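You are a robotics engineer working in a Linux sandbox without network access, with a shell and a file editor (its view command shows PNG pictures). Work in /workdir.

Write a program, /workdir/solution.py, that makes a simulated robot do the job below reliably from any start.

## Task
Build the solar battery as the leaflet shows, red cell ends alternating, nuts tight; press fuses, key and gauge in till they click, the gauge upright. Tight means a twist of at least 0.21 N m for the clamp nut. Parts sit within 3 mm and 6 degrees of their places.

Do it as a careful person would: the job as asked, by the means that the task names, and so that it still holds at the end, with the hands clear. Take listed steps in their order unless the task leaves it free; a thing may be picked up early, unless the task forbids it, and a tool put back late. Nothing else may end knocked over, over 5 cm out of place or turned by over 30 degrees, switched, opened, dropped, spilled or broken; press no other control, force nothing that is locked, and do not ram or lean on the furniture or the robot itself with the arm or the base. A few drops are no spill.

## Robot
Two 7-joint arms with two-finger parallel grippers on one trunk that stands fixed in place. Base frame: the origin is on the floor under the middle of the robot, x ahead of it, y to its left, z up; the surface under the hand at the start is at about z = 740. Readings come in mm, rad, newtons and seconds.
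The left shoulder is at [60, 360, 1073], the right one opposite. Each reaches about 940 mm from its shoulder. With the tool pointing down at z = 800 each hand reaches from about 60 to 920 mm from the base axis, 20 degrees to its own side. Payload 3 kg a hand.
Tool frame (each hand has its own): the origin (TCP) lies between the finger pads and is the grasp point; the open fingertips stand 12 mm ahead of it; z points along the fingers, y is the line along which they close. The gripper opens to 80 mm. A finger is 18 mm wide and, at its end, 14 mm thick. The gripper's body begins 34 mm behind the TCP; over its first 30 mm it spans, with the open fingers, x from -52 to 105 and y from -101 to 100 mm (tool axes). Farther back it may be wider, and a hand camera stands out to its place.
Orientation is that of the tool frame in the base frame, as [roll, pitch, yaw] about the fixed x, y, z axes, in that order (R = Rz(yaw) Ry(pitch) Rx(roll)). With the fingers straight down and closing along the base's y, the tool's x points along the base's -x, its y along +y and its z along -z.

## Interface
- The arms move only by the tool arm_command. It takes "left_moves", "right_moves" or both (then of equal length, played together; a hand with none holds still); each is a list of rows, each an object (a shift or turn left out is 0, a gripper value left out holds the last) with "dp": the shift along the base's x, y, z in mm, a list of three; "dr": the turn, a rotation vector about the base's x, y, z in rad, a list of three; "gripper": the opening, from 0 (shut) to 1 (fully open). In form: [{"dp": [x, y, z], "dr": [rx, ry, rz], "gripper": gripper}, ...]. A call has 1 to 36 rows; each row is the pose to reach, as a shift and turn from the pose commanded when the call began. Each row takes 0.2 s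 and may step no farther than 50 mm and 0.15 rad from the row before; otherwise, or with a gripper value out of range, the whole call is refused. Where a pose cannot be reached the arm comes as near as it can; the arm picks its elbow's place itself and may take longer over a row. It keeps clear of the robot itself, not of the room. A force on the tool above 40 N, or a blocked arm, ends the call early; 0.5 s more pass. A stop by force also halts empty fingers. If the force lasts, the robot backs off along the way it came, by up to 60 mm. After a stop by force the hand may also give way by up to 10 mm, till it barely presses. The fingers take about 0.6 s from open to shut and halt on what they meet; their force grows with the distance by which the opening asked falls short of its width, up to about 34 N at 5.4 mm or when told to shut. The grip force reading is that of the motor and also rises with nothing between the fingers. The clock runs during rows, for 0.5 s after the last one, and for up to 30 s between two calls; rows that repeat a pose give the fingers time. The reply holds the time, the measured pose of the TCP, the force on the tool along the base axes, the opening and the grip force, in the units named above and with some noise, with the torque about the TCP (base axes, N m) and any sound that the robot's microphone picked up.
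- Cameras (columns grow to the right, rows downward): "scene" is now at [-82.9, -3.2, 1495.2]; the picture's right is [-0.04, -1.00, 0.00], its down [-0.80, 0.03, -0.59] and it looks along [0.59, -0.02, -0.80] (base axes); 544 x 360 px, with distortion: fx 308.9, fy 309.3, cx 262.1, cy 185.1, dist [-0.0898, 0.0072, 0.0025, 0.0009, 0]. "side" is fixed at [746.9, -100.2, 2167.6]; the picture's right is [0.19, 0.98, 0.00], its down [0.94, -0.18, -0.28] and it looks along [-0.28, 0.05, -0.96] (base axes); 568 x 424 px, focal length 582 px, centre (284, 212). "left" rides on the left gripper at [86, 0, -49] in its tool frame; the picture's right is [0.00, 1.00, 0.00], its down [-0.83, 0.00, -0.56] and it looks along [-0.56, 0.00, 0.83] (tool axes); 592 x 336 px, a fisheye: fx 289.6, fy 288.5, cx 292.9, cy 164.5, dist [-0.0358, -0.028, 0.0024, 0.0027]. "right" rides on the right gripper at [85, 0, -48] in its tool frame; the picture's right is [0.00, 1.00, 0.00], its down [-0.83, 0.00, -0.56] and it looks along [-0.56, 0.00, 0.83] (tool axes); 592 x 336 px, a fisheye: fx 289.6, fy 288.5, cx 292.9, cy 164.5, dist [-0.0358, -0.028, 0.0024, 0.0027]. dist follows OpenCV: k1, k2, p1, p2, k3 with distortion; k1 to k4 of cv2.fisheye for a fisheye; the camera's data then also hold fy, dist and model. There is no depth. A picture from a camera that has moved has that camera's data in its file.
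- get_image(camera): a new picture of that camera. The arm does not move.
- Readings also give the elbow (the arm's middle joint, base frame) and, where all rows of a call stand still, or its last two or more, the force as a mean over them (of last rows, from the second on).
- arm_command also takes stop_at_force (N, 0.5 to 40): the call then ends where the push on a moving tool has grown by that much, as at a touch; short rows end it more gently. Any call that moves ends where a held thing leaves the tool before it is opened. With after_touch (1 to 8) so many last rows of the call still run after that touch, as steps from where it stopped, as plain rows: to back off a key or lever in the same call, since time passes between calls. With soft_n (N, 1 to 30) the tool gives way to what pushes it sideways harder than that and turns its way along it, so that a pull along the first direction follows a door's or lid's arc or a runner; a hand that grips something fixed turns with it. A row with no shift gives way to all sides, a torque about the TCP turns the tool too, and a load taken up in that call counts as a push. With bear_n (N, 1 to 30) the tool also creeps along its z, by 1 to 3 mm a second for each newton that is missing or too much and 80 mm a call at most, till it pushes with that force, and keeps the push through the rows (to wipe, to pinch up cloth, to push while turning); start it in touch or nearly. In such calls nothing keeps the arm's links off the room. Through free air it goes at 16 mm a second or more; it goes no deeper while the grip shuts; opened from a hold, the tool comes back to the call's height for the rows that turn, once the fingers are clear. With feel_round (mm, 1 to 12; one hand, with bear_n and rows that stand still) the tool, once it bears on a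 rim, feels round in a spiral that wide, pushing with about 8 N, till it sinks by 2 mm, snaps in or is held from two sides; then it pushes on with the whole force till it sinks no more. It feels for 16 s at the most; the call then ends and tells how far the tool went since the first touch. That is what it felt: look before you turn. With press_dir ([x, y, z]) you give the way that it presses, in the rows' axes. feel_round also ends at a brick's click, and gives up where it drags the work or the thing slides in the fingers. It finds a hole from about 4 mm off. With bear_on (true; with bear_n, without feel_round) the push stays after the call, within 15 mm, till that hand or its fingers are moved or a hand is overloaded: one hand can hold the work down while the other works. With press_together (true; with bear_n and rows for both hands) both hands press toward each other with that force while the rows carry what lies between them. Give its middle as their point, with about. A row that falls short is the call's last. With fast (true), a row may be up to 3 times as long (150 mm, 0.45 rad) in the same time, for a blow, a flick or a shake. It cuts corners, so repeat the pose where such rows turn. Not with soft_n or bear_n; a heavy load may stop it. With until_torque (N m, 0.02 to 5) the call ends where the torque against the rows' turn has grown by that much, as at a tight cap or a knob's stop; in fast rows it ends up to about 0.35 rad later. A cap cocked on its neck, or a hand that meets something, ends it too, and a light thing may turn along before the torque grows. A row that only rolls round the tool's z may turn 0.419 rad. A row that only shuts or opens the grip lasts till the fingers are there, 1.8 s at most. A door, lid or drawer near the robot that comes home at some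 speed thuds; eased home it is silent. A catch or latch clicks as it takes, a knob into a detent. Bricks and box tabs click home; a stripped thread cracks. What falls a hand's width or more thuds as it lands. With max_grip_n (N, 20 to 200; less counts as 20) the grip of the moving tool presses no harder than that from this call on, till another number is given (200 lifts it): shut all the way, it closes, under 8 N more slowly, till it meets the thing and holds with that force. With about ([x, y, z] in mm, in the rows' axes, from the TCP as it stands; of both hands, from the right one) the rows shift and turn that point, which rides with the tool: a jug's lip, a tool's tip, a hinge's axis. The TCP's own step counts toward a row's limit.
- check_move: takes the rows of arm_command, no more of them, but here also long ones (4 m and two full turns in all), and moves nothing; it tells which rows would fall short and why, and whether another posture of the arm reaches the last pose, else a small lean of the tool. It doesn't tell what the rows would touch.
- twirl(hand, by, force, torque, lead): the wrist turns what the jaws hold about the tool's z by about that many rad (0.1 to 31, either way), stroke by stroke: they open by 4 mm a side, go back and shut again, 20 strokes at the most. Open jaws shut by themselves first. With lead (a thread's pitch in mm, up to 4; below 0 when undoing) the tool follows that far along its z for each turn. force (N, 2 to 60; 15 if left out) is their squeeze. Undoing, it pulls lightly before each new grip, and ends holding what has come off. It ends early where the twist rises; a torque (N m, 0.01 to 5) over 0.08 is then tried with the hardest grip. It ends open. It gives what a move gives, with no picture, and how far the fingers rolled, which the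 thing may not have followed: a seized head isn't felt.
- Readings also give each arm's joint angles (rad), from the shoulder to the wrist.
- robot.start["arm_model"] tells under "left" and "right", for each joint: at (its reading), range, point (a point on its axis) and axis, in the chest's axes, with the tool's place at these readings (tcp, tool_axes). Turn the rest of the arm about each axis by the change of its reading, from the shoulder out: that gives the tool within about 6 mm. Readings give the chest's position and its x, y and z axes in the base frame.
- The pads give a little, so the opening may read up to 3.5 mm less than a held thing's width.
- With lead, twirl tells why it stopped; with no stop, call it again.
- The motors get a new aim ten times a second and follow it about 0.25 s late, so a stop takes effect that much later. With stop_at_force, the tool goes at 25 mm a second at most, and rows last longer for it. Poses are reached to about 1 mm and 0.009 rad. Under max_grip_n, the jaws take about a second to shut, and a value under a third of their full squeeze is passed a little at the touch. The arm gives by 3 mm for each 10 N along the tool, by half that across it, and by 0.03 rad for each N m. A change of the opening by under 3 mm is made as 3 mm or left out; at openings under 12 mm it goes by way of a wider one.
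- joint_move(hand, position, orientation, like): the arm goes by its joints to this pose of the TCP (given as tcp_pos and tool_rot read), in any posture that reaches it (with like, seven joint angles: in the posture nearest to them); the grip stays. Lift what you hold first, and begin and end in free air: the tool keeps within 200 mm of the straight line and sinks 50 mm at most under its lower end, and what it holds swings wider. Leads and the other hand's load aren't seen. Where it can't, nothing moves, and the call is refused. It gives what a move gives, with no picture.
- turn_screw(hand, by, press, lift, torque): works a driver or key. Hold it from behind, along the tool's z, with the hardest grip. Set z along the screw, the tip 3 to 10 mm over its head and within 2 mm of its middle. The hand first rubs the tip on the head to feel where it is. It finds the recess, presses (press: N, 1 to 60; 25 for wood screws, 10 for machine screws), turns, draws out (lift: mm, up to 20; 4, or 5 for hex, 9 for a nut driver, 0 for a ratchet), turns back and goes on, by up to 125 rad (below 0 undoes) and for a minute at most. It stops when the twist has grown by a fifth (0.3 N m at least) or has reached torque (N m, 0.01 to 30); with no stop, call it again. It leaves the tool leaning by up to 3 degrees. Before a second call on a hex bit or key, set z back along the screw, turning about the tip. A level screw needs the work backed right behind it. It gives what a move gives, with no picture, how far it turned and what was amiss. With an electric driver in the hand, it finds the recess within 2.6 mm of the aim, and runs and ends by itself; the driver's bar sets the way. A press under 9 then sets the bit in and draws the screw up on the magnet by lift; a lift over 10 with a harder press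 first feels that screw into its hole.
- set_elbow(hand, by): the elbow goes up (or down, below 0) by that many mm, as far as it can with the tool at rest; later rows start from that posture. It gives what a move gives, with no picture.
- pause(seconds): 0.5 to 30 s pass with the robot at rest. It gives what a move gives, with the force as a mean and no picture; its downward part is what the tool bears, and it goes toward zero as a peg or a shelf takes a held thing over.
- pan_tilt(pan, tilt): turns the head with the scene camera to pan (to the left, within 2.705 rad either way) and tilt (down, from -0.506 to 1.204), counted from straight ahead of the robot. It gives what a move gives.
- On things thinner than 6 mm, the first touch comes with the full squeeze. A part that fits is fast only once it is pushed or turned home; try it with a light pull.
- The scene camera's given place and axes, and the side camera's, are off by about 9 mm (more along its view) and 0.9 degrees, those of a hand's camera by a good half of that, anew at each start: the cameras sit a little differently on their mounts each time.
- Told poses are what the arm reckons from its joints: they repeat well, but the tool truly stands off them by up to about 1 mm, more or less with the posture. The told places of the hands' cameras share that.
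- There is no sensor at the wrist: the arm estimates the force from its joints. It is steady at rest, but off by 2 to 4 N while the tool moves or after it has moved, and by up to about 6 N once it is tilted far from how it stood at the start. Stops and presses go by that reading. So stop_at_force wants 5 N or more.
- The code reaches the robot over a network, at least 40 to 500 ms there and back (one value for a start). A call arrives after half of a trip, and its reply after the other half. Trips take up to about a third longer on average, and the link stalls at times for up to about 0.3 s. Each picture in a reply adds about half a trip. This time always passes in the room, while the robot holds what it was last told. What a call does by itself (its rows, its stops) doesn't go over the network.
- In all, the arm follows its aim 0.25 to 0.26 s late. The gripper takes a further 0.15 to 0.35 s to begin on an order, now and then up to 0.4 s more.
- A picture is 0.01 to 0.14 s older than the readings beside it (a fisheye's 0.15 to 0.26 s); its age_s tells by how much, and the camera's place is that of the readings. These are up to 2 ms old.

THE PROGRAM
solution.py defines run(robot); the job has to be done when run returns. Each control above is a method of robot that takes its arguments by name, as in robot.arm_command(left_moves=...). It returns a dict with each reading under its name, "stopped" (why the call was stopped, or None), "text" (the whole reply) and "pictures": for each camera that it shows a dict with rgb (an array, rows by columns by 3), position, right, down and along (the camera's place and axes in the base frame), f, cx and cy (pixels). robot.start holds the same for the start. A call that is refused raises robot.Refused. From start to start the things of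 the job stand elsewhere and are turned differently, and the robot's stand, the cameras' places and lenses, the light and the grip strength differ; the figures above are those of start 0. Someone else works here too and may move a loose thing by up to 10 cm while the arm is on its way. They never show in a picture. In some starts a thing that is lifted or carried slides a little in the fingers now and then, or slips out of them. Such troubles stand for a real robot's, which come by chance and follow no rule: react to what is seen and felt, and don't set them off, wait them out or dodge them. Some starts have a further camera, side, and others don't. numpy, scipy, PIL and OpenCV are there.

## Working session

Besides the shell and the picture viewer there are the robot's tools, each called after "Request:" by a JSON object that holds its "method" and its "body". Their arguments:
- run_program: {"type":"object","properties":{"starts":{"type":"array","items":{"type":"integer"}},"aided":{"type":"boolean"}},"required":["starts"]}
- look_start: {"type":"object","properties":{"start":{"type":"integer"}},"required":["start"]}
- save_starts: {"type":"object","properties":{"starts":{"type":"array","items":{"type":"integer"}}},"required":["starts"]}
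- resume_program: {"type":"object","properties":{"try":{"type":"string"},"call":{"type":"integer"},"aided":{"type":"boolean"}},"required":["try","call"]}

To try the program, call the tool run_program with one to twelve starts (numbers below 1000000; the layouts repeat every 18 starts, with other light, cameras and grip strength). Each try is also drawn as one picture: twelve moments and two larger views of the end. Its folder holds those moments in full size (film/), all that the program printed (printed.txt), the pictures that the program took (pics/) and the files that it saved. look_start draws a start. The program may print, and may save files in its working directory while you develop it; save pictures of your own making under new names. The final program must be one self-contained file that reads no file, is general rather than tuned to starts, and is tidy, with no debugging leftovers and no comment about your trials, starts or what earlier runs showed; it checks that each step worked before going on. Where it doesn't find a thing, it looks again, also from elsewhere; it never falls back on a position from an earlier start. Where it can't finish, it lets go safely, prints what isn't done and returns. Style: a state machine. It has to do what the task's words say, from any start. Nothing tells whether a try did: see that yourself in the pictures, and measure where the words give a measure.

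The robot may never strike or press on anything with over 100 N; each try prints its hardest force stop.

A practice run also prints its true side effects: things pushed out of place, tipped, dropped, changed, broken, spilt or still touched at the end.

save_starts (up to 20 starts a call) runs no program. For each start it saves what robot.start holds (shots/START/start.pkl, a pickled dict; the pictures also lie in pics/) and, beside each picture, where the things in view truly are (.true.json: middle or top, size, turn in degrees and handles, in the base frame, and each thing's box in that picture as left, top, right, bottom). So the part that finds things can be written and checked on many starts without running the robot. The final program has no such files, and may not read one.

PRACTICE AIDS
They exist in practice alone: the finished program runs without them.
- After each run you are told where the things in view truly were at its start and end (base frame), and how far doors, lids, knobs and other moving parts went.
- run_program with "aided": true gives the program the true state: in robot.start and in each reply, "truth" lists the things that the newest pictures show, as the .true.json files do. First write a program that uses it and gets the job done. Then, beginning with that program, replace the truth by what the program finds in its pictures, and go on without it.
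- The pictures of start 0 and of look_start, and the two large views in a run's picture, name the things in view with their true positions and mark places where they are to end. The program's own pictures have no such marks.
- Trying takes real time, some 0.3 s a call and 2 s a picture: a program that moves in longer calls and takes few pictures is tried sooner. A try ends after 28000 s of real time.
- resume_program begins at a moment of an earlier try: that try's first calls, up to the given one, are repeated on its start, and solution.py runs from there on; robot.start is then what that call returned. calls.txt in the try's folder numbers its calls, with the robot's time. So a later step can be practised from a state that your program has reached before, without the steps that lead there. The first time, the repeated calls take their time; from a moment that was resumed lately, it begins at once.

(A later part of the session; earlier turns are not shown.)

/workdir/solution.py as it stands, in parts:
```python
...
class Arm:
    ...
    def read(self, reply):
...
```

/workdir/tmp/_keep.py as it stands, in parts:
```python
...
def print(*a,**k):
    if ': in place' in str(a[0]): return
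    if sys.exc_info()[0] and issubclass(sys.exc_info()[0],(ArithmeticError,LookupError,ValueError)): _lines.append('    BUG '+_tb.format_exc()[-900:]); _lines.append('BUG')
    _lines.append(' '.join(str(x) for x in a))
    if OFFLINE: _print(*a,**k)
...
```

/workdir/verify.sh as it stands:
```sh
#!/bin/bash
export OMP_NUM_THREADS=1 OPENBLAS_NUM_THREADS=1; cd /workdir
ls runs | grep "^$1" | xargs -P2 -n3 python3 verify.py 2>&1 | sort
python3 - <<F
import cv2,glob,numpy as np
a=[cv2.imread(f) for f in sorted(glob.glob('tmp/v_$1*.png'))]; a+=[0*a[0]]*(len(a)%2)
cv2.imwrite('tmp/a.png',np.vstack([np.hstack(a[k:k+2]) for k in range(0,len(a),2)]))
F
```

Request:
{"method": "run_program", "body": {"starts": [179,180,181,182,183,184,185,186,187,188,189,190]}}

```text
start 179: the program ran to its end; ended at 1383 s after 586 calls; force stops 0; side effects: none; picture: runs/050_start179/film.png
truly, at the start (base frame, mm): battery cell middle [566.0, 475.0, 798.0], turned 120.0 degrees; battery cell middle [501.0, 214.0, 798.0], turned 93.0 degrees; battery cell middle [655.0, 265.0, 798.0], turned -125.0 degrees; battery cell middle [529.0, 406.0, 798.0], turned -172.0 degrees; insulating plate middle [358.0, 291.0, 782.0], turned -68.0 degrees; copper link middle [324.0, -292.0, 749.0], turned 98.0 degrees; insulating plate middle [375.0, 249.0, 782.0], turned -68.0 degrees; copper link middle [623.0, 51.0, 749.0], turned -131.0 degrees; insulating plate middle [393.0, 207.0, 782.0], turned -68.0 degrees; copper link middle [632.0, -211.0, 749.0], turned 98.0 degrees; red terminal middle [281.0, -158.0, 761.0], turned -139.0 degrees; black terminal middle [409.0, -364.0, 761.0], turned -15.0 degrees; pressure plate middle [305.0, 8.0, 746.0], turned -84.0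 degrees; clamp nut middle [450.0, -448.0, 748.0], turned -8.0 degrees; clamp nut middle [627.0, -338.0, 748.0], turned 158.0 degrees; red fuse middle [318.0, -393.0, 744.0], turned -119.0 degrees
truly, at the end (base frame, mm): battery cell middle [520.0, -22.0, 806.0], turned -90.0 degrees; battery cell middle [520.0, -67.0, 806.0], turned 90.0 degrees; battery cell middle [520.0, 66.0, 806.0], turned -90.0 degrees; battery cell middle [520.0, 22.0, 806.0], turned 90.0 degrees; insulating plate middle [520.0, 0.0, 785.0], turned -91.0 degrees; copper link middle [506.0, 0.0, 865.0], turned -90.0 degrees; insulating plate middle [520.0, 43.0, 785.0], turned -90.0 degrees; copper link middle [536.0, 44.0, 865.0], turned -90.0 degrees; insulating plate middle [520.0, -44.0, 785.0], turned -90.0 degrees; copper link middle [535.0, -43.0, 865.0], turned 90.0 degrees; red terminal middle [505.0, 65.0, 877.0], turned -79.0 degrees; black terminal middle [506.0, -66.0, 877.0], turned -15.0 degrees; pressure plate middle [520.0, -1.0, 881.0], turned -90.0 degrees; clamp nut middle [520.0, -110.0, 896.0], turned -37.0 degrees; clamp nut middle [520.0, 110.0, 896.0], turned 156.0 degrees; red fuse middle [440.0, 98.0, 777.0], turned 90.0 degrees
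red fuse: in place and clicked
blue fuse: in place and clicked
yellow fuse: in place and clicked
key: in place and clicked
gauge: in place and clicked
insulating plate: in place
insulating plate: in place
insulating plate: in place
cell: in place
cell: in place
cell: in place
cell: in place
link: in place
link: in place
link: in place
red terminal: in place
black terminal: in place
pressure plate: in place
nut: in place and tight
nut: in place and tight
the battery is built

start 180: the program ran to its end; ended at 1516 s after 636 calls; force stops 0; side effects: none; picture: runs/050_start180/film.png
truly, at the start (base frame, mm): battery cell middle [319.0, 203.0, 798.0], turned -23.0 degrees; battery cell middle [402.0, 362.0, 798.0], turned 139.0 degrees; battery cell middle [584.0, 258.0, 798.0], turned 74.0 degrees; battery cell middle [509.0, 181.0, 798.0], turned -58.0 degrees; insulating plate middle [417.0, 275.0, 782.0], turned -92.0 degrees; copper link middle [606.0, -7.0, 749.0], turned -133.0 degrees; insulating plate middle [415.0, 230.0, 782.0], turned -92.0 degrees; copper link middle [283.0, 52.0, 749.0], turned 96.0 degrees; insulating plate middle [413.0, 185.0, 782.0], turned -92.0 degrees; copper link middle [462.0, -184.0, 749.0], turned -8.0 degrees; red terminal middle [440.0, -258.0, 761.0], turned -73.0 degrees; black terminal middle [418.0, -328.0, 761.0], turned -132.0 degrees; pressure plate middle [342.0, 13.0, 746.0], turned -91.0 degrees; clamp nut middle [458.0, -466.0, 748.0], turned 126.0 degrees; clamp nut middle [684.0, -277.0, 748.0], turned -178.0 degrees; red fuse middle [583.0, -472.0, 744.0], turned 82.0 degrees
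truly, at the end (base frame, mm): battery cell middle [519.0, -23.0, 806.0], turned -90.0 degrees; battery cell middle [520.0, -67.0, 806.0], turned 90.0 degrees; battery cell middle [519.0, 22.0, 806.0], turned 90.0 degrees; battery cell middle [519.0, 66.0, 806.0], turned -90.0 degrees; insulating plate middle [520.0, 43.0, 785.0], turned -90.0 degrees; copper link middle [535.0, 43.0, 865.0], turned -91.0 degrees; insulating plate middle [520.0, -1.0, 785.0], turned 89.0 degrees; copper link middle [504.0, 0.0, 865.0], turned 90.0 degrees; insulating plate middle [520.0, -44.0, 785.0], turned -90.0 degrees; copper link middle [535.0, -45.0, 865.0], turned -90.0 degrees; red terminal middle [505.0, 66.0, 877.0], turned -73.0 degrees; black terminal middle [506.0, -66.0, 877.0], turned -132.0 degrees; pressure plate middle [520.0, 0.0, 881.0], turned -90.0 degrees; clamp nut middle [520.0, 110.0, 896.0], turned 98.0 degrees; clamp nut middle [519.0, -110.0, 896.0], turned 154.0 degrees; red fuse middle [440.0, 97.0, 777.0], turned 90.0 degrees
red fuse: in place and clicked
blue fuse: in place and clicked
yellow fuse: in place and clicked
key: the right arm was stopped: stopped in row 14 (right hand): the held thing left the tool; the commanded pose is now the measured one
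key: in place and clicked
gauge: in place and clicked
insulating plate: in place
insulating plate: in place
insulating plate: in place
cell: in place
cell: in place
cell: in place
cell: in place
link: in place
link: in place
link: in place
red terminal: in place
black terminal: in place
pressure plate: in place
nut: in place and tight
nut: in place and tight
the battery is built

start 181: the program ran to its end; ended at 1369 s after 625 calls; force stops 0; side effects: none; picture: runs/050_start181/film.png
truly, at the start (base frame, mm): battery cell middle [580.0, 462.0, 798.0], turned -173.0 degrees; battery cell middle [707.0, 40.0, 798.0], turned 35.0 degrees; battery cell middle [603.0, 231.0, 798.0], turned 110.0 degrees; battery cell middle [692.0, 377.0, 798.0], turned 169.0 degrees; insulating plate middle [492.0, 329.0, 782.0], turned -99.0 degrees; copper link middle [463.0, -299.0, 749.0], turned -16.0 degrees; insulating plate middle [485.0, 285.0, 782.0], turned -99.0 degrees; copper link middle [487.0, -216.0, 749.0], turned 105.0 degrees; insulating plate middle [478.0, 240.0, 782.0], turned -99.0 degrees; copper link middle [801.0, -392.0, 749.0], turned -69.0 degrees; red terminal middle [441.0, -174.0, 761.0], turned 112.0 degrees; black terminal middle [710.0, -196.0, 761.0], turned -13.0 degrees; pressure plate middle [410.0, 54.0, 746.0], turned 88.0 degrees; clamp nut middle [651.0, -493.0, 748.0], turned -6.0 degrees; clamp nut middle [389.0, -209.0, 748.0], turned -116.0 degrees; red fuse middle [492.0, -478.0, 744.0], turned -127.0 degrees
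truly, at the end (base frame, mm): battery cell middle [620.0, 66.0, 806.0], turned -90.0 degrees; battery cell middle [619.0, -22.0, 806.0], turned -90.0 degrees; battery cell middle [619.0, 22.0, 806.0], turned 90.0 degrees; battery cell middle [619.0, -67.0, 806.0], turned 90.0 degrees; insulating plate middle [620.0, 43.0, 785.0], turned 90.0 degrees; copper link middle [605.0, 1.0, 865.0], turned 90.0 degrees; insulating plate middle [619.0, -1.0, 785.0], turned -90.0 degrees; copper link middle [635.0, 45.0, 865.0], turned 90.0 degrees; insulating plate middle [619.0, -44.0, 785.0], turned -90.0 degrees; copper link middle [635.0, -44.0, 865.0], turned -90.0 degrees; red terminal middle [605.0, 65.0, 877.0], turned 112.0 degrees; black terminal middle [605.0, -67.0, 877.0], turned -14.0 degrees; pressure plate middle [619.0, 0.0, 881.0], turned -90.0 degrees; clamp nut middle [619.0, -111.0, 896.0], turned -17.0 degrees; clamp nut middle [620.0, 109.0, 896.0], turned -144.0 degrees; red fuse middle [540.0, 97.0, 777.0], turned 90.0 degrees
red fuse: in place and clicked
blue fuse: in place and clicked
yellow fuse: in place and clicked
key: in place and clicked
gauge: in place and clicked
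insulating plate: in place
insulating plate: in place
insulating plate: in place
cell: in place
cell: in place
cell: in place
cell: in place
link: in place
link: in place
link: in place
red terminal: in place
black terminal: in place
pressure plate: in place
nut: in place and tight
nut: the nut is not where it was
nut: in place and tight
the battery is built

start 182: the program ran to its end; ended at 1723 s after 664 calls; force stops 0; side effects: none; picture: runs/050_start182/film.png
truly, at the start (base frame, mm): battery cell middle [639.0, 82.0, 798.0], turned -1.0 degrees; battery cell middle [574.0, 182.0, 798.0], turned -26.0 degrees; battery cell middle [440.0, 351.0, 798.0], turned 146.0 degrees; battery cell middle [735.0, 227.0, 798.0], turned -138.0 degrees; insulating plate middle [352.0, 229.0, 782.0], turned -79.0 degrees; copper link middle [430.0, -448.0, 749.0], turned -174.0 degrees; insulating plate middle [361.0, 185.0, 782.0], turned -79.0 degrees; copper link middle [527.0, -235.0, 749.0], turned -87.0 degrees; insulating plate middle [369.0, 140.0, 782.0], turned -79.0 degrees; copper link middle [451.0, -242.0, 749.0], turned -136.0 degrees; red terminal middle [479.0, -322.0, 761.0], turned 85.0 degrees; black terminal middle [322.0, -272.0, 761.0], turned -145.0 degrees; pressure plate middle [371.0, -43.0, 746.0], turned -97.0 degrees; clamp nut middle [367.0, -201.0, 748.0], turned 0.0 degrees; clamp nut middle [373.0, -286.0, 748.0], turned -170.0 degrees; red fuse middle [327.0, -126.0, 751.0], turned -97.0 degrees
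truly, at the end (base frame, mm): battery cell middle [569.0, -117.0, 806.0], turned 90.0 degrees; battery cell middle [570.0, 16.0, 806.0], turned -90.0 degrees; battery cell middle [569.0, -28.0, 806.0], turned 90.0 degrees; battery cell middle [569.0, -72.0, 806.0], turned -90.0 degrees; insulating plate middle [569.0, -95.0, 785.0], turned 90.0 degrees; copper link middle [585.0, -94.0, 865.0], turned -90.0 degrees; insulating plate middle [569.0, -51.0, 785.0], turned -90.0 degrees; copper link middle [585.0, -5.0, 865.0], turned -90.0 degrees; insulating plate middle [570.0, -7.0, 785.0], turned -91.0 degrees; copper link middle [555.0, -50.0, 865.0], turned -90.0 degrees; red terminal middle [555.0, 16.0, 877.0], turned 83.0 degrees; black terminal middle [555.0, -117.0, 877.0], turned -24.0 degrees; pressure plate middle [569.0, -51.0, 881.0], turned -91.0 degrees; clamp nut middle [570.0, 59.0, 896.0], turned -25.0 degrees; clamp nut middle [569.0, -161.0, 896.0], turned -10.0 degrees; red fuse middle [490.0, 48.0, 777.0], turned 90.0 degrees
red fuse: in place and clicked
blue fuse: in place and clicked
yellow fuse: in place and clicked
key: in place and clicked
gauge: in place and clicked
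insulating plate: in place
insulating plate: in place
insulating plate: in place
cell: in place
cell: in place
cell: in place
cell: in place
link: in place
link: in place
link: in place
red terminal: in place
black terminal: in place
pressure plate: the pressure plate is not where it was
pressure plate: in place
nut: in place and tight
nut: in place and tight
the battery is built

start 183: the program ran to its end; ended at 1518 s after 674 calls; force stops 0; side effects: none; picture: runs/050_start183/film.png
truly, at the start (base frame, mm): battery cell middle [656.0, 310.0, 798.0], turned 113.0 degrees; battery cell middle [346.0, 537.0, 798.0], turned -90.0 degrees; battery cell middle [764.0, 524.0, 798.0], turned -136.0 degrees; battery cell middle [685.0, 582.0, 798.0], turned -41.0 degrees; insulating plate middle [502.0, 383.0, 782.0], turned -63.0 degrees; copper link middle [524.0, -260.0, 749.0], turned -67.0 degrees; insulating plate middle [522.0, 343.0, 782.0], turned -63.0 degrees; copper link middle [416.0, -378.0, 749.0], turned -3.0 degrees; insulating plate middle [543.0, 303.0, 782.0], turned -63.0 degrees; copper link middle [554.0, -402.0, 749.0], turned -29.0 degrees; red terminal middle [397.0, -90.0, 761.0], turned 81.0 degrees; black terminal middle [413.0, 25.0, 761.0], turned 129.0 degrees; pressure plate middle [356.0, 196.0, 746.0], turned 93.0 degrees; clamp nut middle [688.0, -208.0, 748.0], turned -122.0 degrees; clamp nut middle [612.0, -328.0, 748.0], turned -113.0 degrees; red fuse middle [507.0, -170.0, 744.0], turned 112.0 degrees
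truly, at the end (base frame, mm): battery cell middle [569.0, 121.0, 806.0], turned 90.0 degrees; battery cell middle [568.0, 77.0, 806.0], turned -91.0 degrees; battery cell middle [569.0, 166.0, 806.0], turned -90.0 degrees; battery cell middle [569.0, 33.0, 806.0], turned 90.0 degrees; insulating plate middle [569.0, 56.0, 785.0], turned -91.0 degrees; copper link middle [554.0, 100.0, 865.0], turned -91.0 degrees; insulating plate middle [569.0, 143.0, 785.0], turned -91.0 degrees; copper link middle [584.0, 55.0, 865.0], turned 90.0 degrees; insulating plate middle [569.0, 100.0, 785.0], turned -90.0 degrees; copper link middle [585.0, 144.0, 865.0], turned 90.0 degrees; red terminal middle [555.0, 167.0, 877.0], turned 69.0 degrees; black terminal middle [555.0, 33.0, 877.0], turned 129.0 degrees; pressure plate middle [569.0, 99.0, 881.0], turned -90.0 degrees; clamp nut middle [568.0, -10.0, 896.0], turned -162.0 degrees; clamp nut middle [570.0, 210.0, 896.0], turned -130.0 degrees; red fuse middle [490.0, 198.0, 777.0], turned -90.0 degrees
red fuse: the red fuse is not where it was
red fuse: in place and clicked
blue fuse: in place and clicked
yellow fuse: in place and clicked
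key: in place and clicked
gauge: in place and clicked
insulating plate: in place
insulating plate: in place
insulating plate: in place
cell: the left arm was stopped: stopped in row 9 (left hand): the held thing left the tool; the commanded pose is now the measured one
cell: in place
cell: in place
cell: in place
cell: in place
link: in place
link: in place
link: in place
red terminal: the left arm was stopped: stopped in row 8 (left hand): the held thing left the tool; the commanded pose is now the measured one
red terminal: in place
black terminal: in place
pressure plate: in place
nut: in place and tight
nut: in place and tight
the battery is built

start 184: the program ran to its end; ended at 1473 s after 662 calls; force stops 0; side effects: none; picture: runs/050_start184/film.png
truly, at the start (base frame, mm): battery cell middle [756.0, 428.0, 798.0], turned 35.0 degrees; battery cell middle [664.0, 361.0, 798.0], turned -102.0 degrees; battery cell middle [655.0, 420.0, 798.0], turned -60.0 degrees; battery cell middle [715.0, 654.0, 798.0], turned -124.0 degrees; insulating plate middle [517.0, 508.0, 782.0], turned -105.0 degrees; copper link middle [510.0, -32.0, 749.0], turned -12.0 degrees; insulating plate middle [505.0, 464.0, 782.0], turned -105.0 degrees; copper link middle [496.0, -98.0, 749.0], turned 135.0 degrees; insulating plate middle [493.0, 421.0, 782.0], turned -105.0 degrees; copper link middle [505.0, -223.0, 749.0], turned 176.0 degrees; red terminal middle [489.0, -321.0, 761.0], turned 5.0 degrees; black terminal middle [365.0, 50.0, 761.0], turned -173.0 degrees; pressure plate middle [449.0, 139.0, 746.0], turned -94.0 degrees; clamp nut middle [608.0, -299.0, 748.0], turned 180.0 degrees; clamp nut middle [432.0, -105.0, 748.0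], turned 103.0 degrees; red fuse middle [560.0, -142.0, 744.0], turned 44.0 degrees
truly, at the end (base frame, mm): battery cell middle [619.0, 128.0, 806.0], turned -91.0 degrees; battery cell middle [619.0, 172.0, 806.0], turned 90.0 degrees; battery cell middle [619.0, 216.0, 806.0], turned -90.0 degrees; battery cell middle [619.0, 84.0, 806.0], turned 90.0 degrees; insulating plate middle [619.0, 150.0, 785.0], turned 90.0 degrees; insulating plate middle [619.0, 194.0, 785.0], turned 90.0 degrees; copper link middle [635.0, 194.0, 865.0], turned 90.0 degrees; insulating plate middle [619.0, 106.0, 785.0], turned -90.0 degrees; copper link middle [604.0, 151.0, 865.0], turned -90.0 degrees; red terminal middle [605.0, 216.0, 877.0], turned 5.0 degrees; black terminal middle [605.0, 84.0, 877.0], turned -173.0 degrees; pressure plate middle [619.0, 150.0, 881.0], turned -90.0 degrees; clamp nut middle [619.0, 40.0, 896.0], turned 152.0 degrees; clamp nut middle [620.0, 260.0, 896.0], turned 74.0 degrees; red fuse middle [540.0, 248.0, 777.0], turned 90.0 degrees; blue fuse middle [540.0, 202.0, 777.0], turned 90.0 degrees
red fuse: the red fuse is not where it was
red fuse: in place and clicked
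blue fuse: in place and clicked
yellow fuse: in place and clicked
key: in place and clicked
gauge: in place and clicked
insulating plate: in place
insulating plate: in place
insulating plate: in place
cell: in place
cell: in place
cell: in place
cell: in place
link: in place
link: in place
link: in place
red terminal: in place
black terminal: in place
pressure plate: in place
nut: in place and tight
nut: in place and tight
the battery is built

start 185: the program ran to its end; ended at 1516 s after 711 calls; force stops 0; side effects: none; picture: runs/050_start185/film.png
truly, at the start (base frame, mm): battery cell middle [566.0, 379.0, 798.0], turned -122.0 degrees; battery cell middle [358.0, 354.0, 798.0], turned 60.0 degrees; battery cell middle [723.0, 554.0, 798.0], turned -124.0 degrees; battery cell middle [502.0, 548.0, 798.0], turned -58.0 degrees; insulating plate middle [449.0, 448.0, 782.0], turned -81.0 degrees; copper link middle [445.0, -217.0, 749.0], turned 111.0 degrees; insulating plate middle [455.0, 404.0, 782.0], turned -81.0 degrees; copper link middle [516.0, -324.0, 749.0], turned 128.0 degrees; insulating plate middle [462.0, 359.0, 782.0], turned -81.0 degrees; copper link middle [516.0, -133.0, 749.0], turned -130.0 degrees; red terminal middle [640.0, 103.0, 761.0], turned -24.0 degrees; black terminal middle [528.0, -70.0, 761.0], turned -39.0 degrees; pressure plate middle [361.0, 139.0, 746.0], turned -102.0 degrees; clamp nut middle [333.0, -139.0, 748.0], turned -84.0 degrees; clamp nut middle [672.0, -201.0, 748.0], turned -23.0 degrees; red fuse middle [460.0, -65.0, 744.0], turned -31.0 degrees
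truly, at the end (base frame, mm): battery cell middle [568.0, 217.0, 806.0], turned -90.0 degrees; battery cell middle [568.0, 84.0, 806.0], turned 90.0 degrees; battery cell middle [568.0, 128.0, 806.0], turned -91.0 degrees; battery cell middle [569.0, 172.0, 806.0], turned 90.0 degrees; insulating plate middle [568.0, 150.0, 785.0], turned -91.0 degrees; copper link middle [584.0, 106.0, 865.0], turned 90.0 degrees; insulating plate middle [568.0, 194.0, 785.0], turned 90.0 degrees; copper link middle [554.0, 151.0, 865.0], turned -91.0 degrees; insulating plate middle [568.0, 106.0, 785.0], turned -91.0 degrees; copper link middle [584.0, 194.0, 865.0], turned -90.0 degrees; red terminal middle [553.0, 216.0, 877.0], turned 66.0 degrees; black terminal middle [554.0, 84.0, 877.0], turned -39.0 degrees; pressure plate middle [568.0, 149.0, 881.0], turned -90.0 degrees; clamp nut middle [569.0, 260.0, 896.0], turned -117.0 degrees; clamp nut middle [568.0, 40.0, 896.0], turned -40.0 degrees; red fuse middle [489.0, 248.0, 777.0], turned -90.0 degrees
red fuse: in place and clicked
blue fuse: in place and clicked
yellow fuse: in place and clicked
key: in place and clicked
gauge: in place and clicked
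insulating plate: in place
insulating plate: in place
insulating plate: in place
cell: in place
cell: in place
cell: in place
cell: the left arm was stopped: stopped in row 5 (left hand): the held thing left the tool; the commanded pose is now the measured one
cell: in place
link: in place
link: the right arm was stopped: stopped in row 6 (right hand): the held thing left the tool; the commanded pose is now the measured one
link: the right arm was stopped: stopped in row 6 (right hand): the held thing left the tool; the commanded pose is now the measured one
link: in place
link: the left arm was stopped: stopped in row 6 (left hand): the held thing left the tool; the commanded pose is now the measured one
link: in place
red terminal: in place
black terminal: in place
pressure plate: in place
nut: in place and tight
nut: in place and tight
the battery is built

start 186: the program ran to its end; ended at 1529 s after 630 calls; force stops 0; side effects: none; picture: runs/050_start186/film.png
truly, at the start (base frame, mm): battery cell middle [651.0, 71.0, 798.0], turned -156.0 degrees; battery cell middle [437.0, 364.0, 798.0], turned 81.0 degrees; battery cell middle [405.0, 275.0, 798.0], turned 102.0 degrees; battery cell middle [623.0, 389.0, 798.0], turned 168.0 degrees; insulating plate middle [606.0, 290.0, 782.0], turned -112.0 degrees; copper link middle [354.0, -357.0, 749.0], turned 179.0 degrees; insulating plate middle [589.0, 248.0, 782.0], turned -112.0 degrees; copper link middle [523.0, -262.0, 749.0], turned 23.0 degrees; insulating plate middle [572.0, 207.0, 782.0], turned -112.0 degrees; copper link middle [792.0, -249.0, 749.0], turned -177.0 degrees; red terminal middle [580.0, -417.0, 761.0], turned 65.0 degrees; black terminal middle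 [456.0, -358.0, 761.0], turned -145.0 degrees; pressure plate middle [388.0, 42.0, 746.0], turned -95.0 degrees; clamp nut middle [372.0, -300.0, 748.0], turned 51.0 degrees; clamp nut middle [714.0, -432.0, 748.0], turned -66.0 degrees; red fuse middle [522.0, -355.0, 744.0], turned 69.0 degrees
truly, at the end (base frame, mm): battery cell middle [569.0, 66.0, 806.0], turned -90.0 degrees; battery cell middle [569.0, -23.0, 806.0], turned -90.0 degrees; battery cell middle [569.0, -66.0, 806.0], turned 90.0 degrees; battery cell middle [569.0, 22.0, 806.0], turned 90.0 degrees; insulating plate middle [569.0, -44.0, 785.0], turned 90.0 degrees; copper link middle [555.0, -1.0, 865.0], turned -89.0 degrees; insulating plate middle [570.0, 0.0, 785.0], turned -90.0 degrees; copper link middle [584.0, 45.0, 865.0], turned 91.0 degrees; insulating plate middle [569.0, 44.0, 785.0], turned -90.0 degrees; copper link middle [585.0, -45.0, 865.0], turned -90.0 degrees; red terminal middle [555.0, 66.0, 877.0], turned 56.0 degrees; black terminal middle [555.0, -66.0, 877.0], turned -145.0 degrees; pressure plate middle [570.0, 1.0, 881.0], turned -90.0 degrees; clamp nut middle [570.0, -110.0, 896.0], turned 15.0 degrees; clamp nut middle [570.0, 110.0, 896.0], turned -102.0 degrees; red fuse middle [490.0, 98.0, 777.0], turned -90.0 degrees
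red fuse: in place and clicked
blue fuse: in place and clicked
yellow fuse: in place and clicked
key: in place and clicked
gauge: in place and clicked
insulating plate: in place
insulating plate: in place
insulating plate: in place
cell: in place
cell: in place
cell: in place
cell: in place
link: in place
link: in place
link: in place
red terminal: in place
black terminal: in place
pressure plate: in place
nut: in place and tight
nut: in place and tight
the battery is built

start 187: the program ran to its end; ended at 1456 s after 661 calls; force stops 0; side effects: none; picture: runs/050_start187/film.png
truly, at the start (base frame, mm): battery cell middle [623.0, 106.0, 798.0], turned 167.0 degrees; battery cell middle [298.0, 224.0, 798.0], turned -26.0 degrees; battery cell middle [461.0, 492.0, 798.0], turned -63.0 degrees; battery cell middle [509.0, 204.0, 798.0], turned -51.0 degrees; insulating plate middle [393.0, 286.0, 782.0], turned -85.0 degrees; copper link middle [672.0, -250.0, 749.0], turned 61.0 degrees; insulating plate middle [397.0, 241.0, 782.0], turned -85.0 degrees; copper link middle [447.0, -199.0, 749.0], turned -28.0 degrees; insulating plate middle [402.0, 196.0, 782.0], turned -85.0 degrees; copper link middle [488.0, -266.0, 749.0], turned 59.0 degrees; red terminal middle [626.0, -208.0, 761.0], turned -93.0 degrees; black terminal middle [357.0, -294.0, 761.0], turned 37.0 degrees; pressure plate middle [285.0, 35.0, 746.0], turned -90.0 degrees; clamp nut middle [402.0, -351.0, 748.0], turned -158.0 degrees; clamp nut middle [462.0, -408.0, 748.0], turned 114.0 degrees; red fuse middle [307.0, -143.0, 744.0], turned -88.0 degrees
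truly, at the end (base frame, mm): battery cell middle [520.0, 21.0, 806.0], turned 90.0 degrees; battery cell middle [519.0, -67.0, 806.0], turned 90.0 degrees; battery cell middle [519.0, -22.0, 806.0], turned -90.0 degrees; battery cell middle [521.0, 66.0, 806.0], turned -90.0 degrees; insulating plate middle [520.0, 43.0, 785.0], turned -90.0 degrees; copper link middle [536.0, 44.0, 865.0], turned 90.0 degrees; insulating plate middle [520.0, 0.0, 785.0], turned 90.0 degrees; copper link middle [505.0, -1.0, 865.0], turned -90.0 degrees; insulating plate middle [520.0, -44.0, 785.0], turned -90.0 degrees; copper link middle [535.0, -45.0, 865.0], turned 90.0 degrees; red terminal middle [506.0, 66.0, 877.0], turned -102.0 degrees; black terminal middle [505.0, -67.0, 877.0], turned -176.0 degrees; pressure plate middle [521.0, -1.0, 881.0], turned -90.0 degrees; clamp nut middle [520.0, -110.0, 896.0], turned 175.0 degrees; clamp nut middle [520.0, 110.0, 896.0], turned 87.0 degrees; red fuse middle [440.0, 98.0, 777.0], turned 90.0 degrees
red fuse: in place and clicked
blue fuse: in place and clicked
yellow fuse: in place and clicked
key: in place and clicked
gauge: in place and clicked
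insulating plate: in place
insulating plate: in place
insulating plate: in place
cell: in place
cell: in place
cell: in place
cell: in place
link: the right arm was stopped: stopped in row 4 (right hand): the held thing left the tool; the commanded pose is now the measured one
link: in place
link: in place
link: in place
red terminal: in place
black terminal: in place
pressure plate: in place
nut: in place and tight
nut: in place and tight
the battery is built

start 188: the program ran to its end; ended at 1427 s after 630 calls; force stops 0; side effects: none; picture: runs/050_start188/film.png
truly, at the start (base frame, mm): battery cell middle [679.0, 59.0, 798.0], turned -175.0 degrees; battery cell middle [552.0, 315.0, 798.0], turned 86.0 degrees; battery cell middle [326.0, 391.0, 798.0], turned 67.0 degrees; battery cell middle [638.0, 536.0, 798.0], turned -97.0 degrees; insulating plate middle [416.0, 481.0, 782.0], turned -80.0 degrees; copper link middle [431.0, -67.0, 749.0], turned -107.0 degrees; insulating plate middle [424.0, 437.0, 782.0], turned -80.0 degrees; copper link middle [759.0, -161.0, 749.0], turned 126.0 degrees; insulating plate middle [432.0, 393.0, 782.0], turned -80.0 degrees; copper link middle [388.0, -284.0, 749.0], turned -132.0 degrees; red terminal middle [386.0, -30.0, 761.0], turned 26.0 degrees; black terminal middle [402.0, -212.0, 761.0], turned -10.0 degrees; pressure plate middle [345.0, 186.0, 746.0], turned -93.0 degrees; clamp nut middle [336.0, -33.0, 748.0], turned -94.0 degrees; clamp nut middle [434.0, -359.0, 748.0], turned 120.0 degrees; red fuse middle [449.0, -289.0, 744.0], turned -96.0 degrees
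truly, at the end (base frame, mm): battery cell middle [569.0, 171.0, 806.0], turned 90.0 degrees; battery cell middle [570.0, 128.0, 806.0], turned -90.0 degrees; battery cell middle [569.0, 84.0, 806.0], turned 90.0 degrees; battery cell middle [569.0, 216.0, 806.0], turned -90.0 degrees; insulating plate middle [569.0, 194.0, 785.0], turned -90.0 degrees; copper link middle [585.0, 194.0, 865.0], turned -90.0 degrees; insulating plate middle [570.0, 150.0, 785.0], turned 90.0 degrees; copper link middle [585.0, 106.0, 865.0], turned 89.0 degrees; insulating plate middle [570.0, 106.0, 785.0], turned 90.0 degrees; copper link middle [555.0, 150.0, 865.0], turned -90.0 degrees; red terminal middle [554.0, 216.0, 877.0], turned 26.0 degrees; black terminal middle [554.0, 83.0, 877.0], turned -10.0 degrees; pressure plate middle [569.0, 150.0, 881.0], turned -90.0 degrees; clamp nut middle [570.0, 260.0, 896.0], turned -125.0 degrees; clamp nut middle [569.0, 40.0, 896.0], turned 90.0 degrees; red fuse middle [490.0, 248.0, 777.0], turned 90.0 degrees
red fuse: in place and clicked
blue fuse: in place and clicked
yellow fuse: in place and clicked
key: in place and clicked
gauge: the gauge is not where it was
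gauge: in place and clicked
insulating plate: in place
insulating plate: in place
insulating plate: in place
cell: in place
cell: in place
cell: in place
cell: in place
link: in place
link: in place
link: in place
red terminal: in place
black terminal: in place
pressure plate: in place
nut: in place and tight
nut: in place and tight
the battery is built

start 189: the program ran to its end; ended at 1450 s after 656 calls; force stops 0; side effects: none; picture: runs/050_start189/film.png
truly, at the start (base frame, mm): battery cell middle [608.0, -76.0, 798.0], turned 9.0 degrees; battery cell middle [336.0, 361.0, 798.0], turned -165.0 degrees; battery cell middle [599.0, 82.0, 798.0], turned -7.0 degrees; battery cell middle [525.0, 212.0, 798.0], turned 170.0 degrees; insulating plate middle [421.0, 342.0, 782.0], turned -84.0 degrees; copper link middle [441.0, -490.0, 749.0], turned -52.0 degrees; insulating plate middle [426.0, 297.0, 782.0], turned -84.0 degrees; copper link middle [426.0, -257.0, 749.0], turned 11.0 degrees; insulating plate middle [431.0, 252.0, 782.0], turned -84.0 degrees; copper link middle [716.0, -266.0, 749.0], turned -172.0 degrees; red terminal middle [356.0, -163.0, 761.0], turned 130.0 degrees; black terminal middle [537.0, -435.0, 761.0], turned -102.0 degrees; pressure plate middle [336.0, 40.0, 746.0], turned 98.0 degrees; clamp nut middle [302.0, -412.0, 748.0], turned -148.0 degrees; clamp nut middle [409.0, -313.0, 748.0], turned -134.0 degrees; red fuse middle [289.0, -194.0, 744.0], turned 144.0 degrees
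truly, at the end (base frame, mm): battery cell middle [520.0, 22.0, 806.0], turned 90.0 degrees; battery cell middle [520.0, -22.0, 806.0], turned -91.0 degrees; battery cell middle [519.0, -67.0, 806.0], turned 90.0 degrees; battery cell middle [520.0, 66.0, 806.0], turned -90.0 degrees; insulating plate middle [520.0, -44.0, 785.0], turned 90.0 degrees; copper link middle [536.0, 44.0, 865.0], turned 90.0 degrees; insulating plate middle [520.0, 43.0, 785.0], turned -90.0 degrees; copper link middle [505.0, 0.0, 865.0], turned 89.0 degrees; insulating plate middle [519.0, 0.0, 785.0], turned 90.0 degrees; copper link middle [534.0, -44.0, 865.0], turned -90.0 degrees; red terminal middle [505.0, 65.0, 877.0], turned 130.0 degrees; black terminal middle [504.0, -67.0, 877.0], turned -102.0 degrees; pressure plate middle [519.0, -1.0, 881.0], turned -90.0 degrees; clamp nut middle [519.0, -110.0, 896.0], turned 2.0 degrees; clamp nut middle [520.0, 110.0, 896.0], turned -163.0 degrees; red fuse middle [440.0, 98.0, 777.0], turned -91.0 degrees
red fuse: in place and clicked
blue fuse: in place and clicked
yellow fuse: in place and clicked
key: in place and clicked
gauge: in place and clicked
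insulating plate: in place
insulating plate: in place
insulating plate: in place
cell: in place
cell: in place
cell: the left arm was stopped: stopped in row 4 (left hand): the held thing left the tool; the commanded pose is now the measured one
cell: in place
cell: in place
link: in place
link: in place
link: in place
red terminal: in place
black terminal: in place
pressure plate: in place
nut: in place and tight
nut: in place and tight
the battery is built

start 190: the program ran to its end; ended at 1374 s after 599 calls; force stops 0; side effects: none; picture: runs/050_start190/film.png
truly, at the start (base frame, mm): battery cell middle [650.0, 549.0, 798.0], turned -26.0 degrees; battery cell middle [665.0, 361.0, 798.0], turned 132.0 degrees; battery cell middle [723.0, 464.0, 798.0], turned 150.0 degrees; battery cell middle [839.0, 475.0, 798.0], turned -43.0 degrees; insulating plate middle [492.0, 500.0, 782.0], turned -78.0 degrees; copper link middle [508.0, -69.0, 749.0], turned -6.0 degrees; insulating plate middle [502.0, 456.0, 782.0], turned -78.0 degrees; copper link middle [386.0, 15.0, 749.0], turned -117.0 degrees; insulating plate middle [511.0, 412.0, 782.0], turned -78.0 degrees; copper link middle [440.0, -292.0, 749.0], turned 159.0 degrees; red terminal middle [488.0, -174.0, 761.0], turned 116.0 degrees; black terminal middle [740.0, 137.0, 761.0], turned 134.0 degrees; pressure plate middle [401.0, 238.0, 746.0], turned 97.0 degrees; clamp nut middle [581.0, -302.0, 748.0], turned 87.0 degrees; clamp nut middle [835.0, -170.0, 748.0], turned 85.0 degrees; red fuse middle [459.0, -17.0, 744.0], turned 45.0 degrees
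truly, at the end (base frame, mm): battery cell middle [619.0, 216.0, 806.0], turned -90.0 degrees; battery cell middle [619.0, 84.0, 806.0], turned 90.0 degrees; battery cell middle [620.0, 172.0, 806.0], turned 90.0 degrees; battery cell middle [619.0, 129.0, 806.0], turned -90.0 degrees; insulating plate middle [619.0, 106.0, 785.0], turned -90.0 degrees; copper link middle [604.0, 150.0, 865.0], turned -90.0 degrees; insulating plate middle [620.0, 194.0, 785.0], turned 90.0 degrees; copper link middle [635.0, 194.0, 865.0], turned -90.0 degrees; insulating plate middle [619.0, 150.0, 785.0], turned -90.0 degrees; copper link middle [635.0, 106.0, 865.0], turned 90.0 degrees; red terminal middle [605.0, 216.0, 877.0], turned 116.0 degrees; black terminal middle [605.0, 83.0, 877.0], turned 133.0 degrees; pressure plate middle [620.0, 150.0, 881.0], turned -90.0 degrees; clamp nut middle [620.0, 260.0, 896.0], turned 60.0 degrees; clamp nut middle [620.0, 40.0, 896.0], turned 57.0 degrees; red fuse middle [540.0, 248.0, 777.0], turned -90.0 degrees
red fuse: in place and clicked
blue fuse: in place and clicked
yellow fuse: in place and clicked
key: in place and clicked
gauge: in place and clicked
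insulating plate: in place
insulating plate: in place
insulating plate: in place
cell: in place
cell: in place
cell: in place
cell: in place
link: in place
link: in place
link: in place
red terminal: in place
black terminal: in place
pressure plate: in place
nut: in place and tight
nut: in place and tight
the battery is built
```

```bash
cd /workdir && export OMP_NUM_THREADS=1 OPENBLAS_NUM_THREADS=1; ./verify.sh 050 2>&1 | cut -c1-200; cp tmp/a.png tmp/v050.png; python3 verify2.py 050_start184; python3 - <<'E'
import cv2,numpy as np
a=cv2.imread('/workdir/tmp/v050.png'); b=cv2.imread('/workdir/tmp/a.png')
b=np.pad(b,((0,0),(0,a.shape[1]-b.shape[1]),(0,0))); cv2.imwrite('/workdir/tmp/b.png',np.vstack([a,b]))
E
echo slips; grep -c "left the tool" runs/049_*/printed.txt runs/050_*/printed.txt | grep -v ":0"; echo moved; grep -c "not where it was" runs/049_*/printed.txt runs/050_*/printed.txt | grep -v ":0"; echo other; cat runs/049_*/printed.txt runs/050_*/printed.txt | grep -v "in place\|left the tool\|not where it was" | sort | uniq -c; cmp solution.py old/solution_run049.py && cmp solution.py runs/050_start190/solution.py && echo same; grep -n "open(\|pickle\|^import\|^from" solution.py; head -20 solution.py
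```

```text
050_start179  red 0.9mm 2d q0.79 blue 0.9mm 1d q0.84 yellow 1.6mm 1d q0.86 key 0.4mm 1d q0.80 gauge 0.4mm 2d q0.86 dial -1d
050_start180  red 0.9mm 1d q0.85 blue 0.7mm 3d q0.82 yellow 0.6mm 1d q0.88 key 1.1mm 0d q0.82 gauge 0.8mm 1d q0.80 dial -1d
050_start181  red 0.9mm 0d q0.80 blue 0.8mm 3d q0.79 yellow 0.2mm 1d q0.70 key 0.2mm 1d q0.69 gauge 0.5mm 2d q0.81 dial -0d
050_start182  red 0.9mm 2d q0.82 blue 0.8mm 3d q0.79 yellow 1.0mm 2d q0.80 key 1.2mm 3d q0.79 gauge 0.9mm 1d q0.83 dial -1d
050_start183  red 0.4mm 2d q0.84 blue 0.4mm 1d q0.88 yellow 0.4mm 1d q0.88 key 1.1mm 1d q0.81 gauge 0.5mm 1d q0.84 dial 0d
050_start184  red 0.5mm 0d q0.84 blue 0.9mm 1d q0.87 yellow 0.9mm 1d q0.83 key 1.0mm 1d q0.84 gauge 0.3mm 1d q0.86 dial 1d
050_start185  red 1.0mm 1d q0.84 blue 0.6mm 1d q0.85 yellow 0.3mm 2d q0.80 key 1.0mm 1d q0.80 gauge 0.4mm 1d q0.83 dial 0d
050_start186  red 0.3mm 1d q0.84 blue 0.3mm 1d q0.84 yellow 0.5mm 2d q0.86 key 1.0mm 1d q0.83 gauge 0.9mm 0d q0.76 dial 0d
050_start187  red 0.2mm 0d q0.83 blue 0.6mm 2d q0.84 yellow 0.5mm 1d q0.92 key 1.1mm 1d q0.83 gauge 0.4mm 1d q0.86 dial -0d
050_start188  red 0.4mm 1d q0.81 blue 0.4mm 2d q0.77 yellow 1.0mm 3d q0.79 key 1.1mm 2d q0.76 gauge 1.4mm 1d q0.80 dial -1d
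050_start189  red 0.7mm 1d q0.85 blue 0.7mm 2d q0.78 yellow 1.0mm 1d q0.85 key 1.1mm 1d q0.79 gauge 0.4mm 0d q0.84 dial 1d
050_start190  red 0.7mm 1d q0.78 blue 0.6mm 1d q0.77 yellow 0.7mm 2d q0.72 key 1.6mm 2d q0.72 gauge 0.6mm 0d q0.79 dial -1d
050_start184 623 [0.56, 0.59, 0.46, 0.66, 0.55]
slips
runs/049_start170/printed.txt:1
runs/049_start172/printed.txt:1
runs/049_start175/printed.txt:2
runs/049_start176/printed.txt:1
runs/049_start177/printed.txt:1
runs/050_start180/printed.txt:1
runs/050_start183/printed.txt:2
runs/050_start185/printed.txt:4
runs/050_start187/printed.txt:1
runs/050_start189/printed.txt:1
moved
runs/049_start168/printed.txt:1
runs/049_start170/printed.txt:1
runs/049_start171/printed.txt:2
runs/049_start174/printed.txt:1
runs/049_start177/printed.txt:1
runs/050_start181/printed.txt:1
runs/050_start182/printed.txt:1
runs/050_start183/printed.txt:1
runs/050_start184/printed.txt:1
runs/050_start188/printed.txt:1
other
     24 the battery is built
same
7:import itertools
8:import math
9:from collections import Counter
10:from contextlib import suppress
11:from dataclasses import dataclass, field, replace
12:from functools import cache, cached_property
14:import cv2
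15:import numpy as np
16:from scipy import ndimage
17:from scipy.optimize import least_squares
18:from scipy.spatial import ConvexHull, cKDTree
19:from scipy.spatial.transform import Rotation
"""Builds the solar battery of the leaflet with two arms and their hand cameras.

Every thing is known by a model of boxes and cylinders. Colour finds a thing, its edges give its pose, and the same
models keep the hands clear. A state machine takes the parts in the leaflet's order and checks each one.
Lengths are in mm, angles in rad; a pose is a 4 x 4 matrix in the robot's base frame.
"""
import itertools
import math
from collections import Counter
from contextlib import suppress
from dataclasses import dataclass, field, replace
from functools import cache, cached_property

import cv2
import numpy as np
from scipy import ndimage
from scipy.optimize import least_squares
from scipy.spatial import ConvexHull, cKDTree
from scipy.spatial.transform import Rotation
```

View /workdir/tmp/b.png

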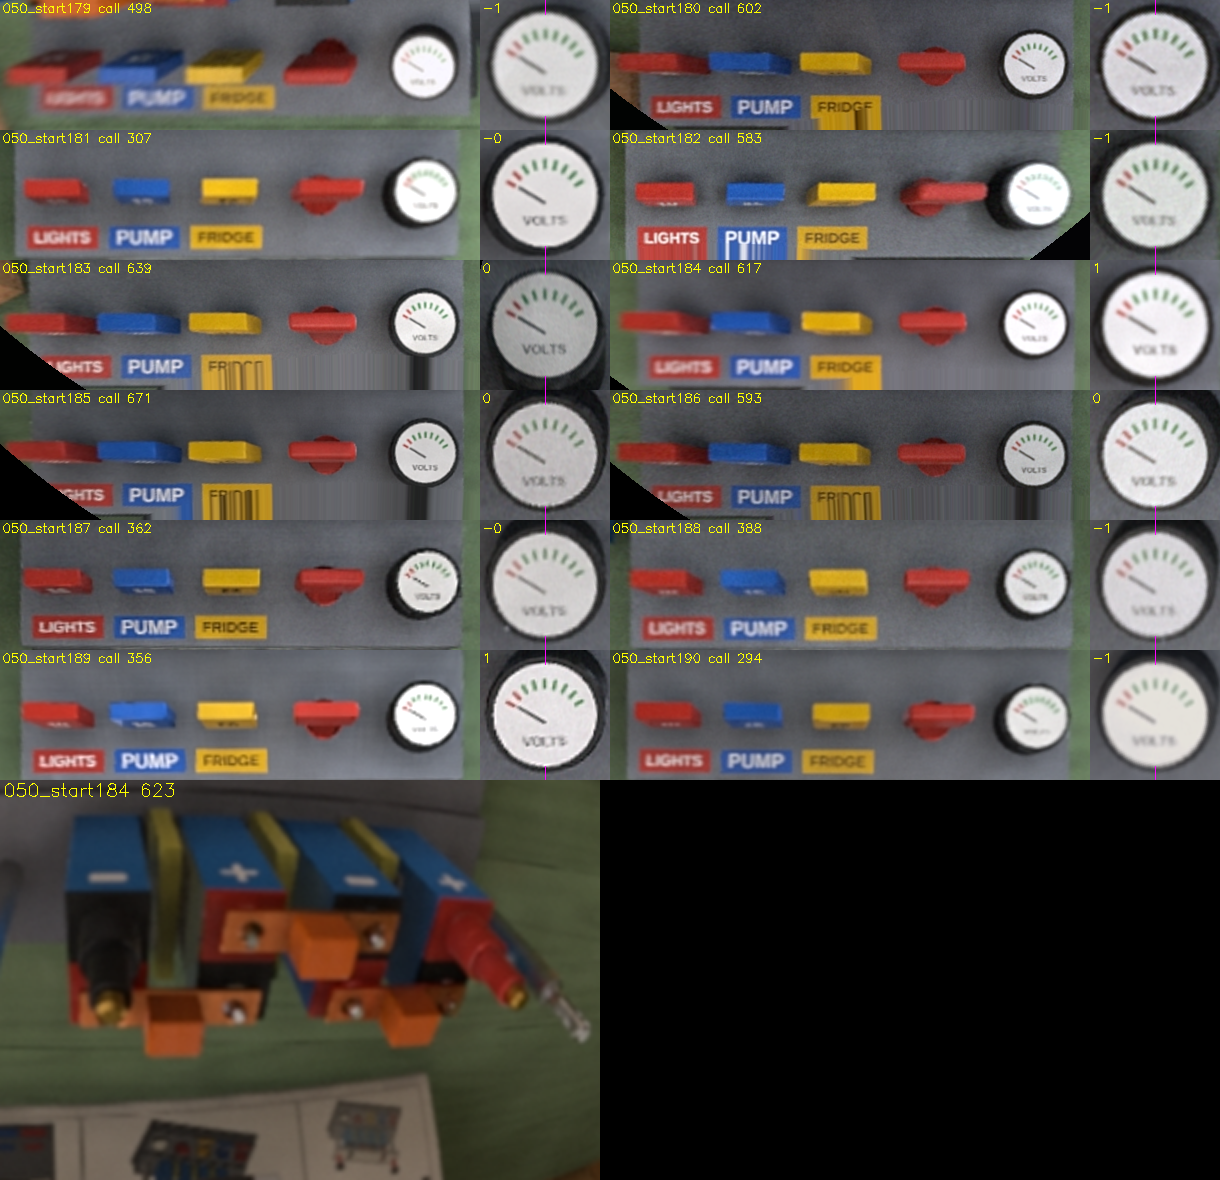

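```bash
cd /workdir && cmp solution.py old/solution_run049.py && echo "identical to tested build" && python3 -c "import ast;ast.parse(open('solution.py').read());print('parses')" && wc -l solution.py && (grep -nE "open\(|np\.load|pickle|imread|imwrite|\.save\(|truth" solution.py || echo "no file access or truth use")
```

```text
identical to tested build
parses
2426 solution.py
no file access or truth use
```

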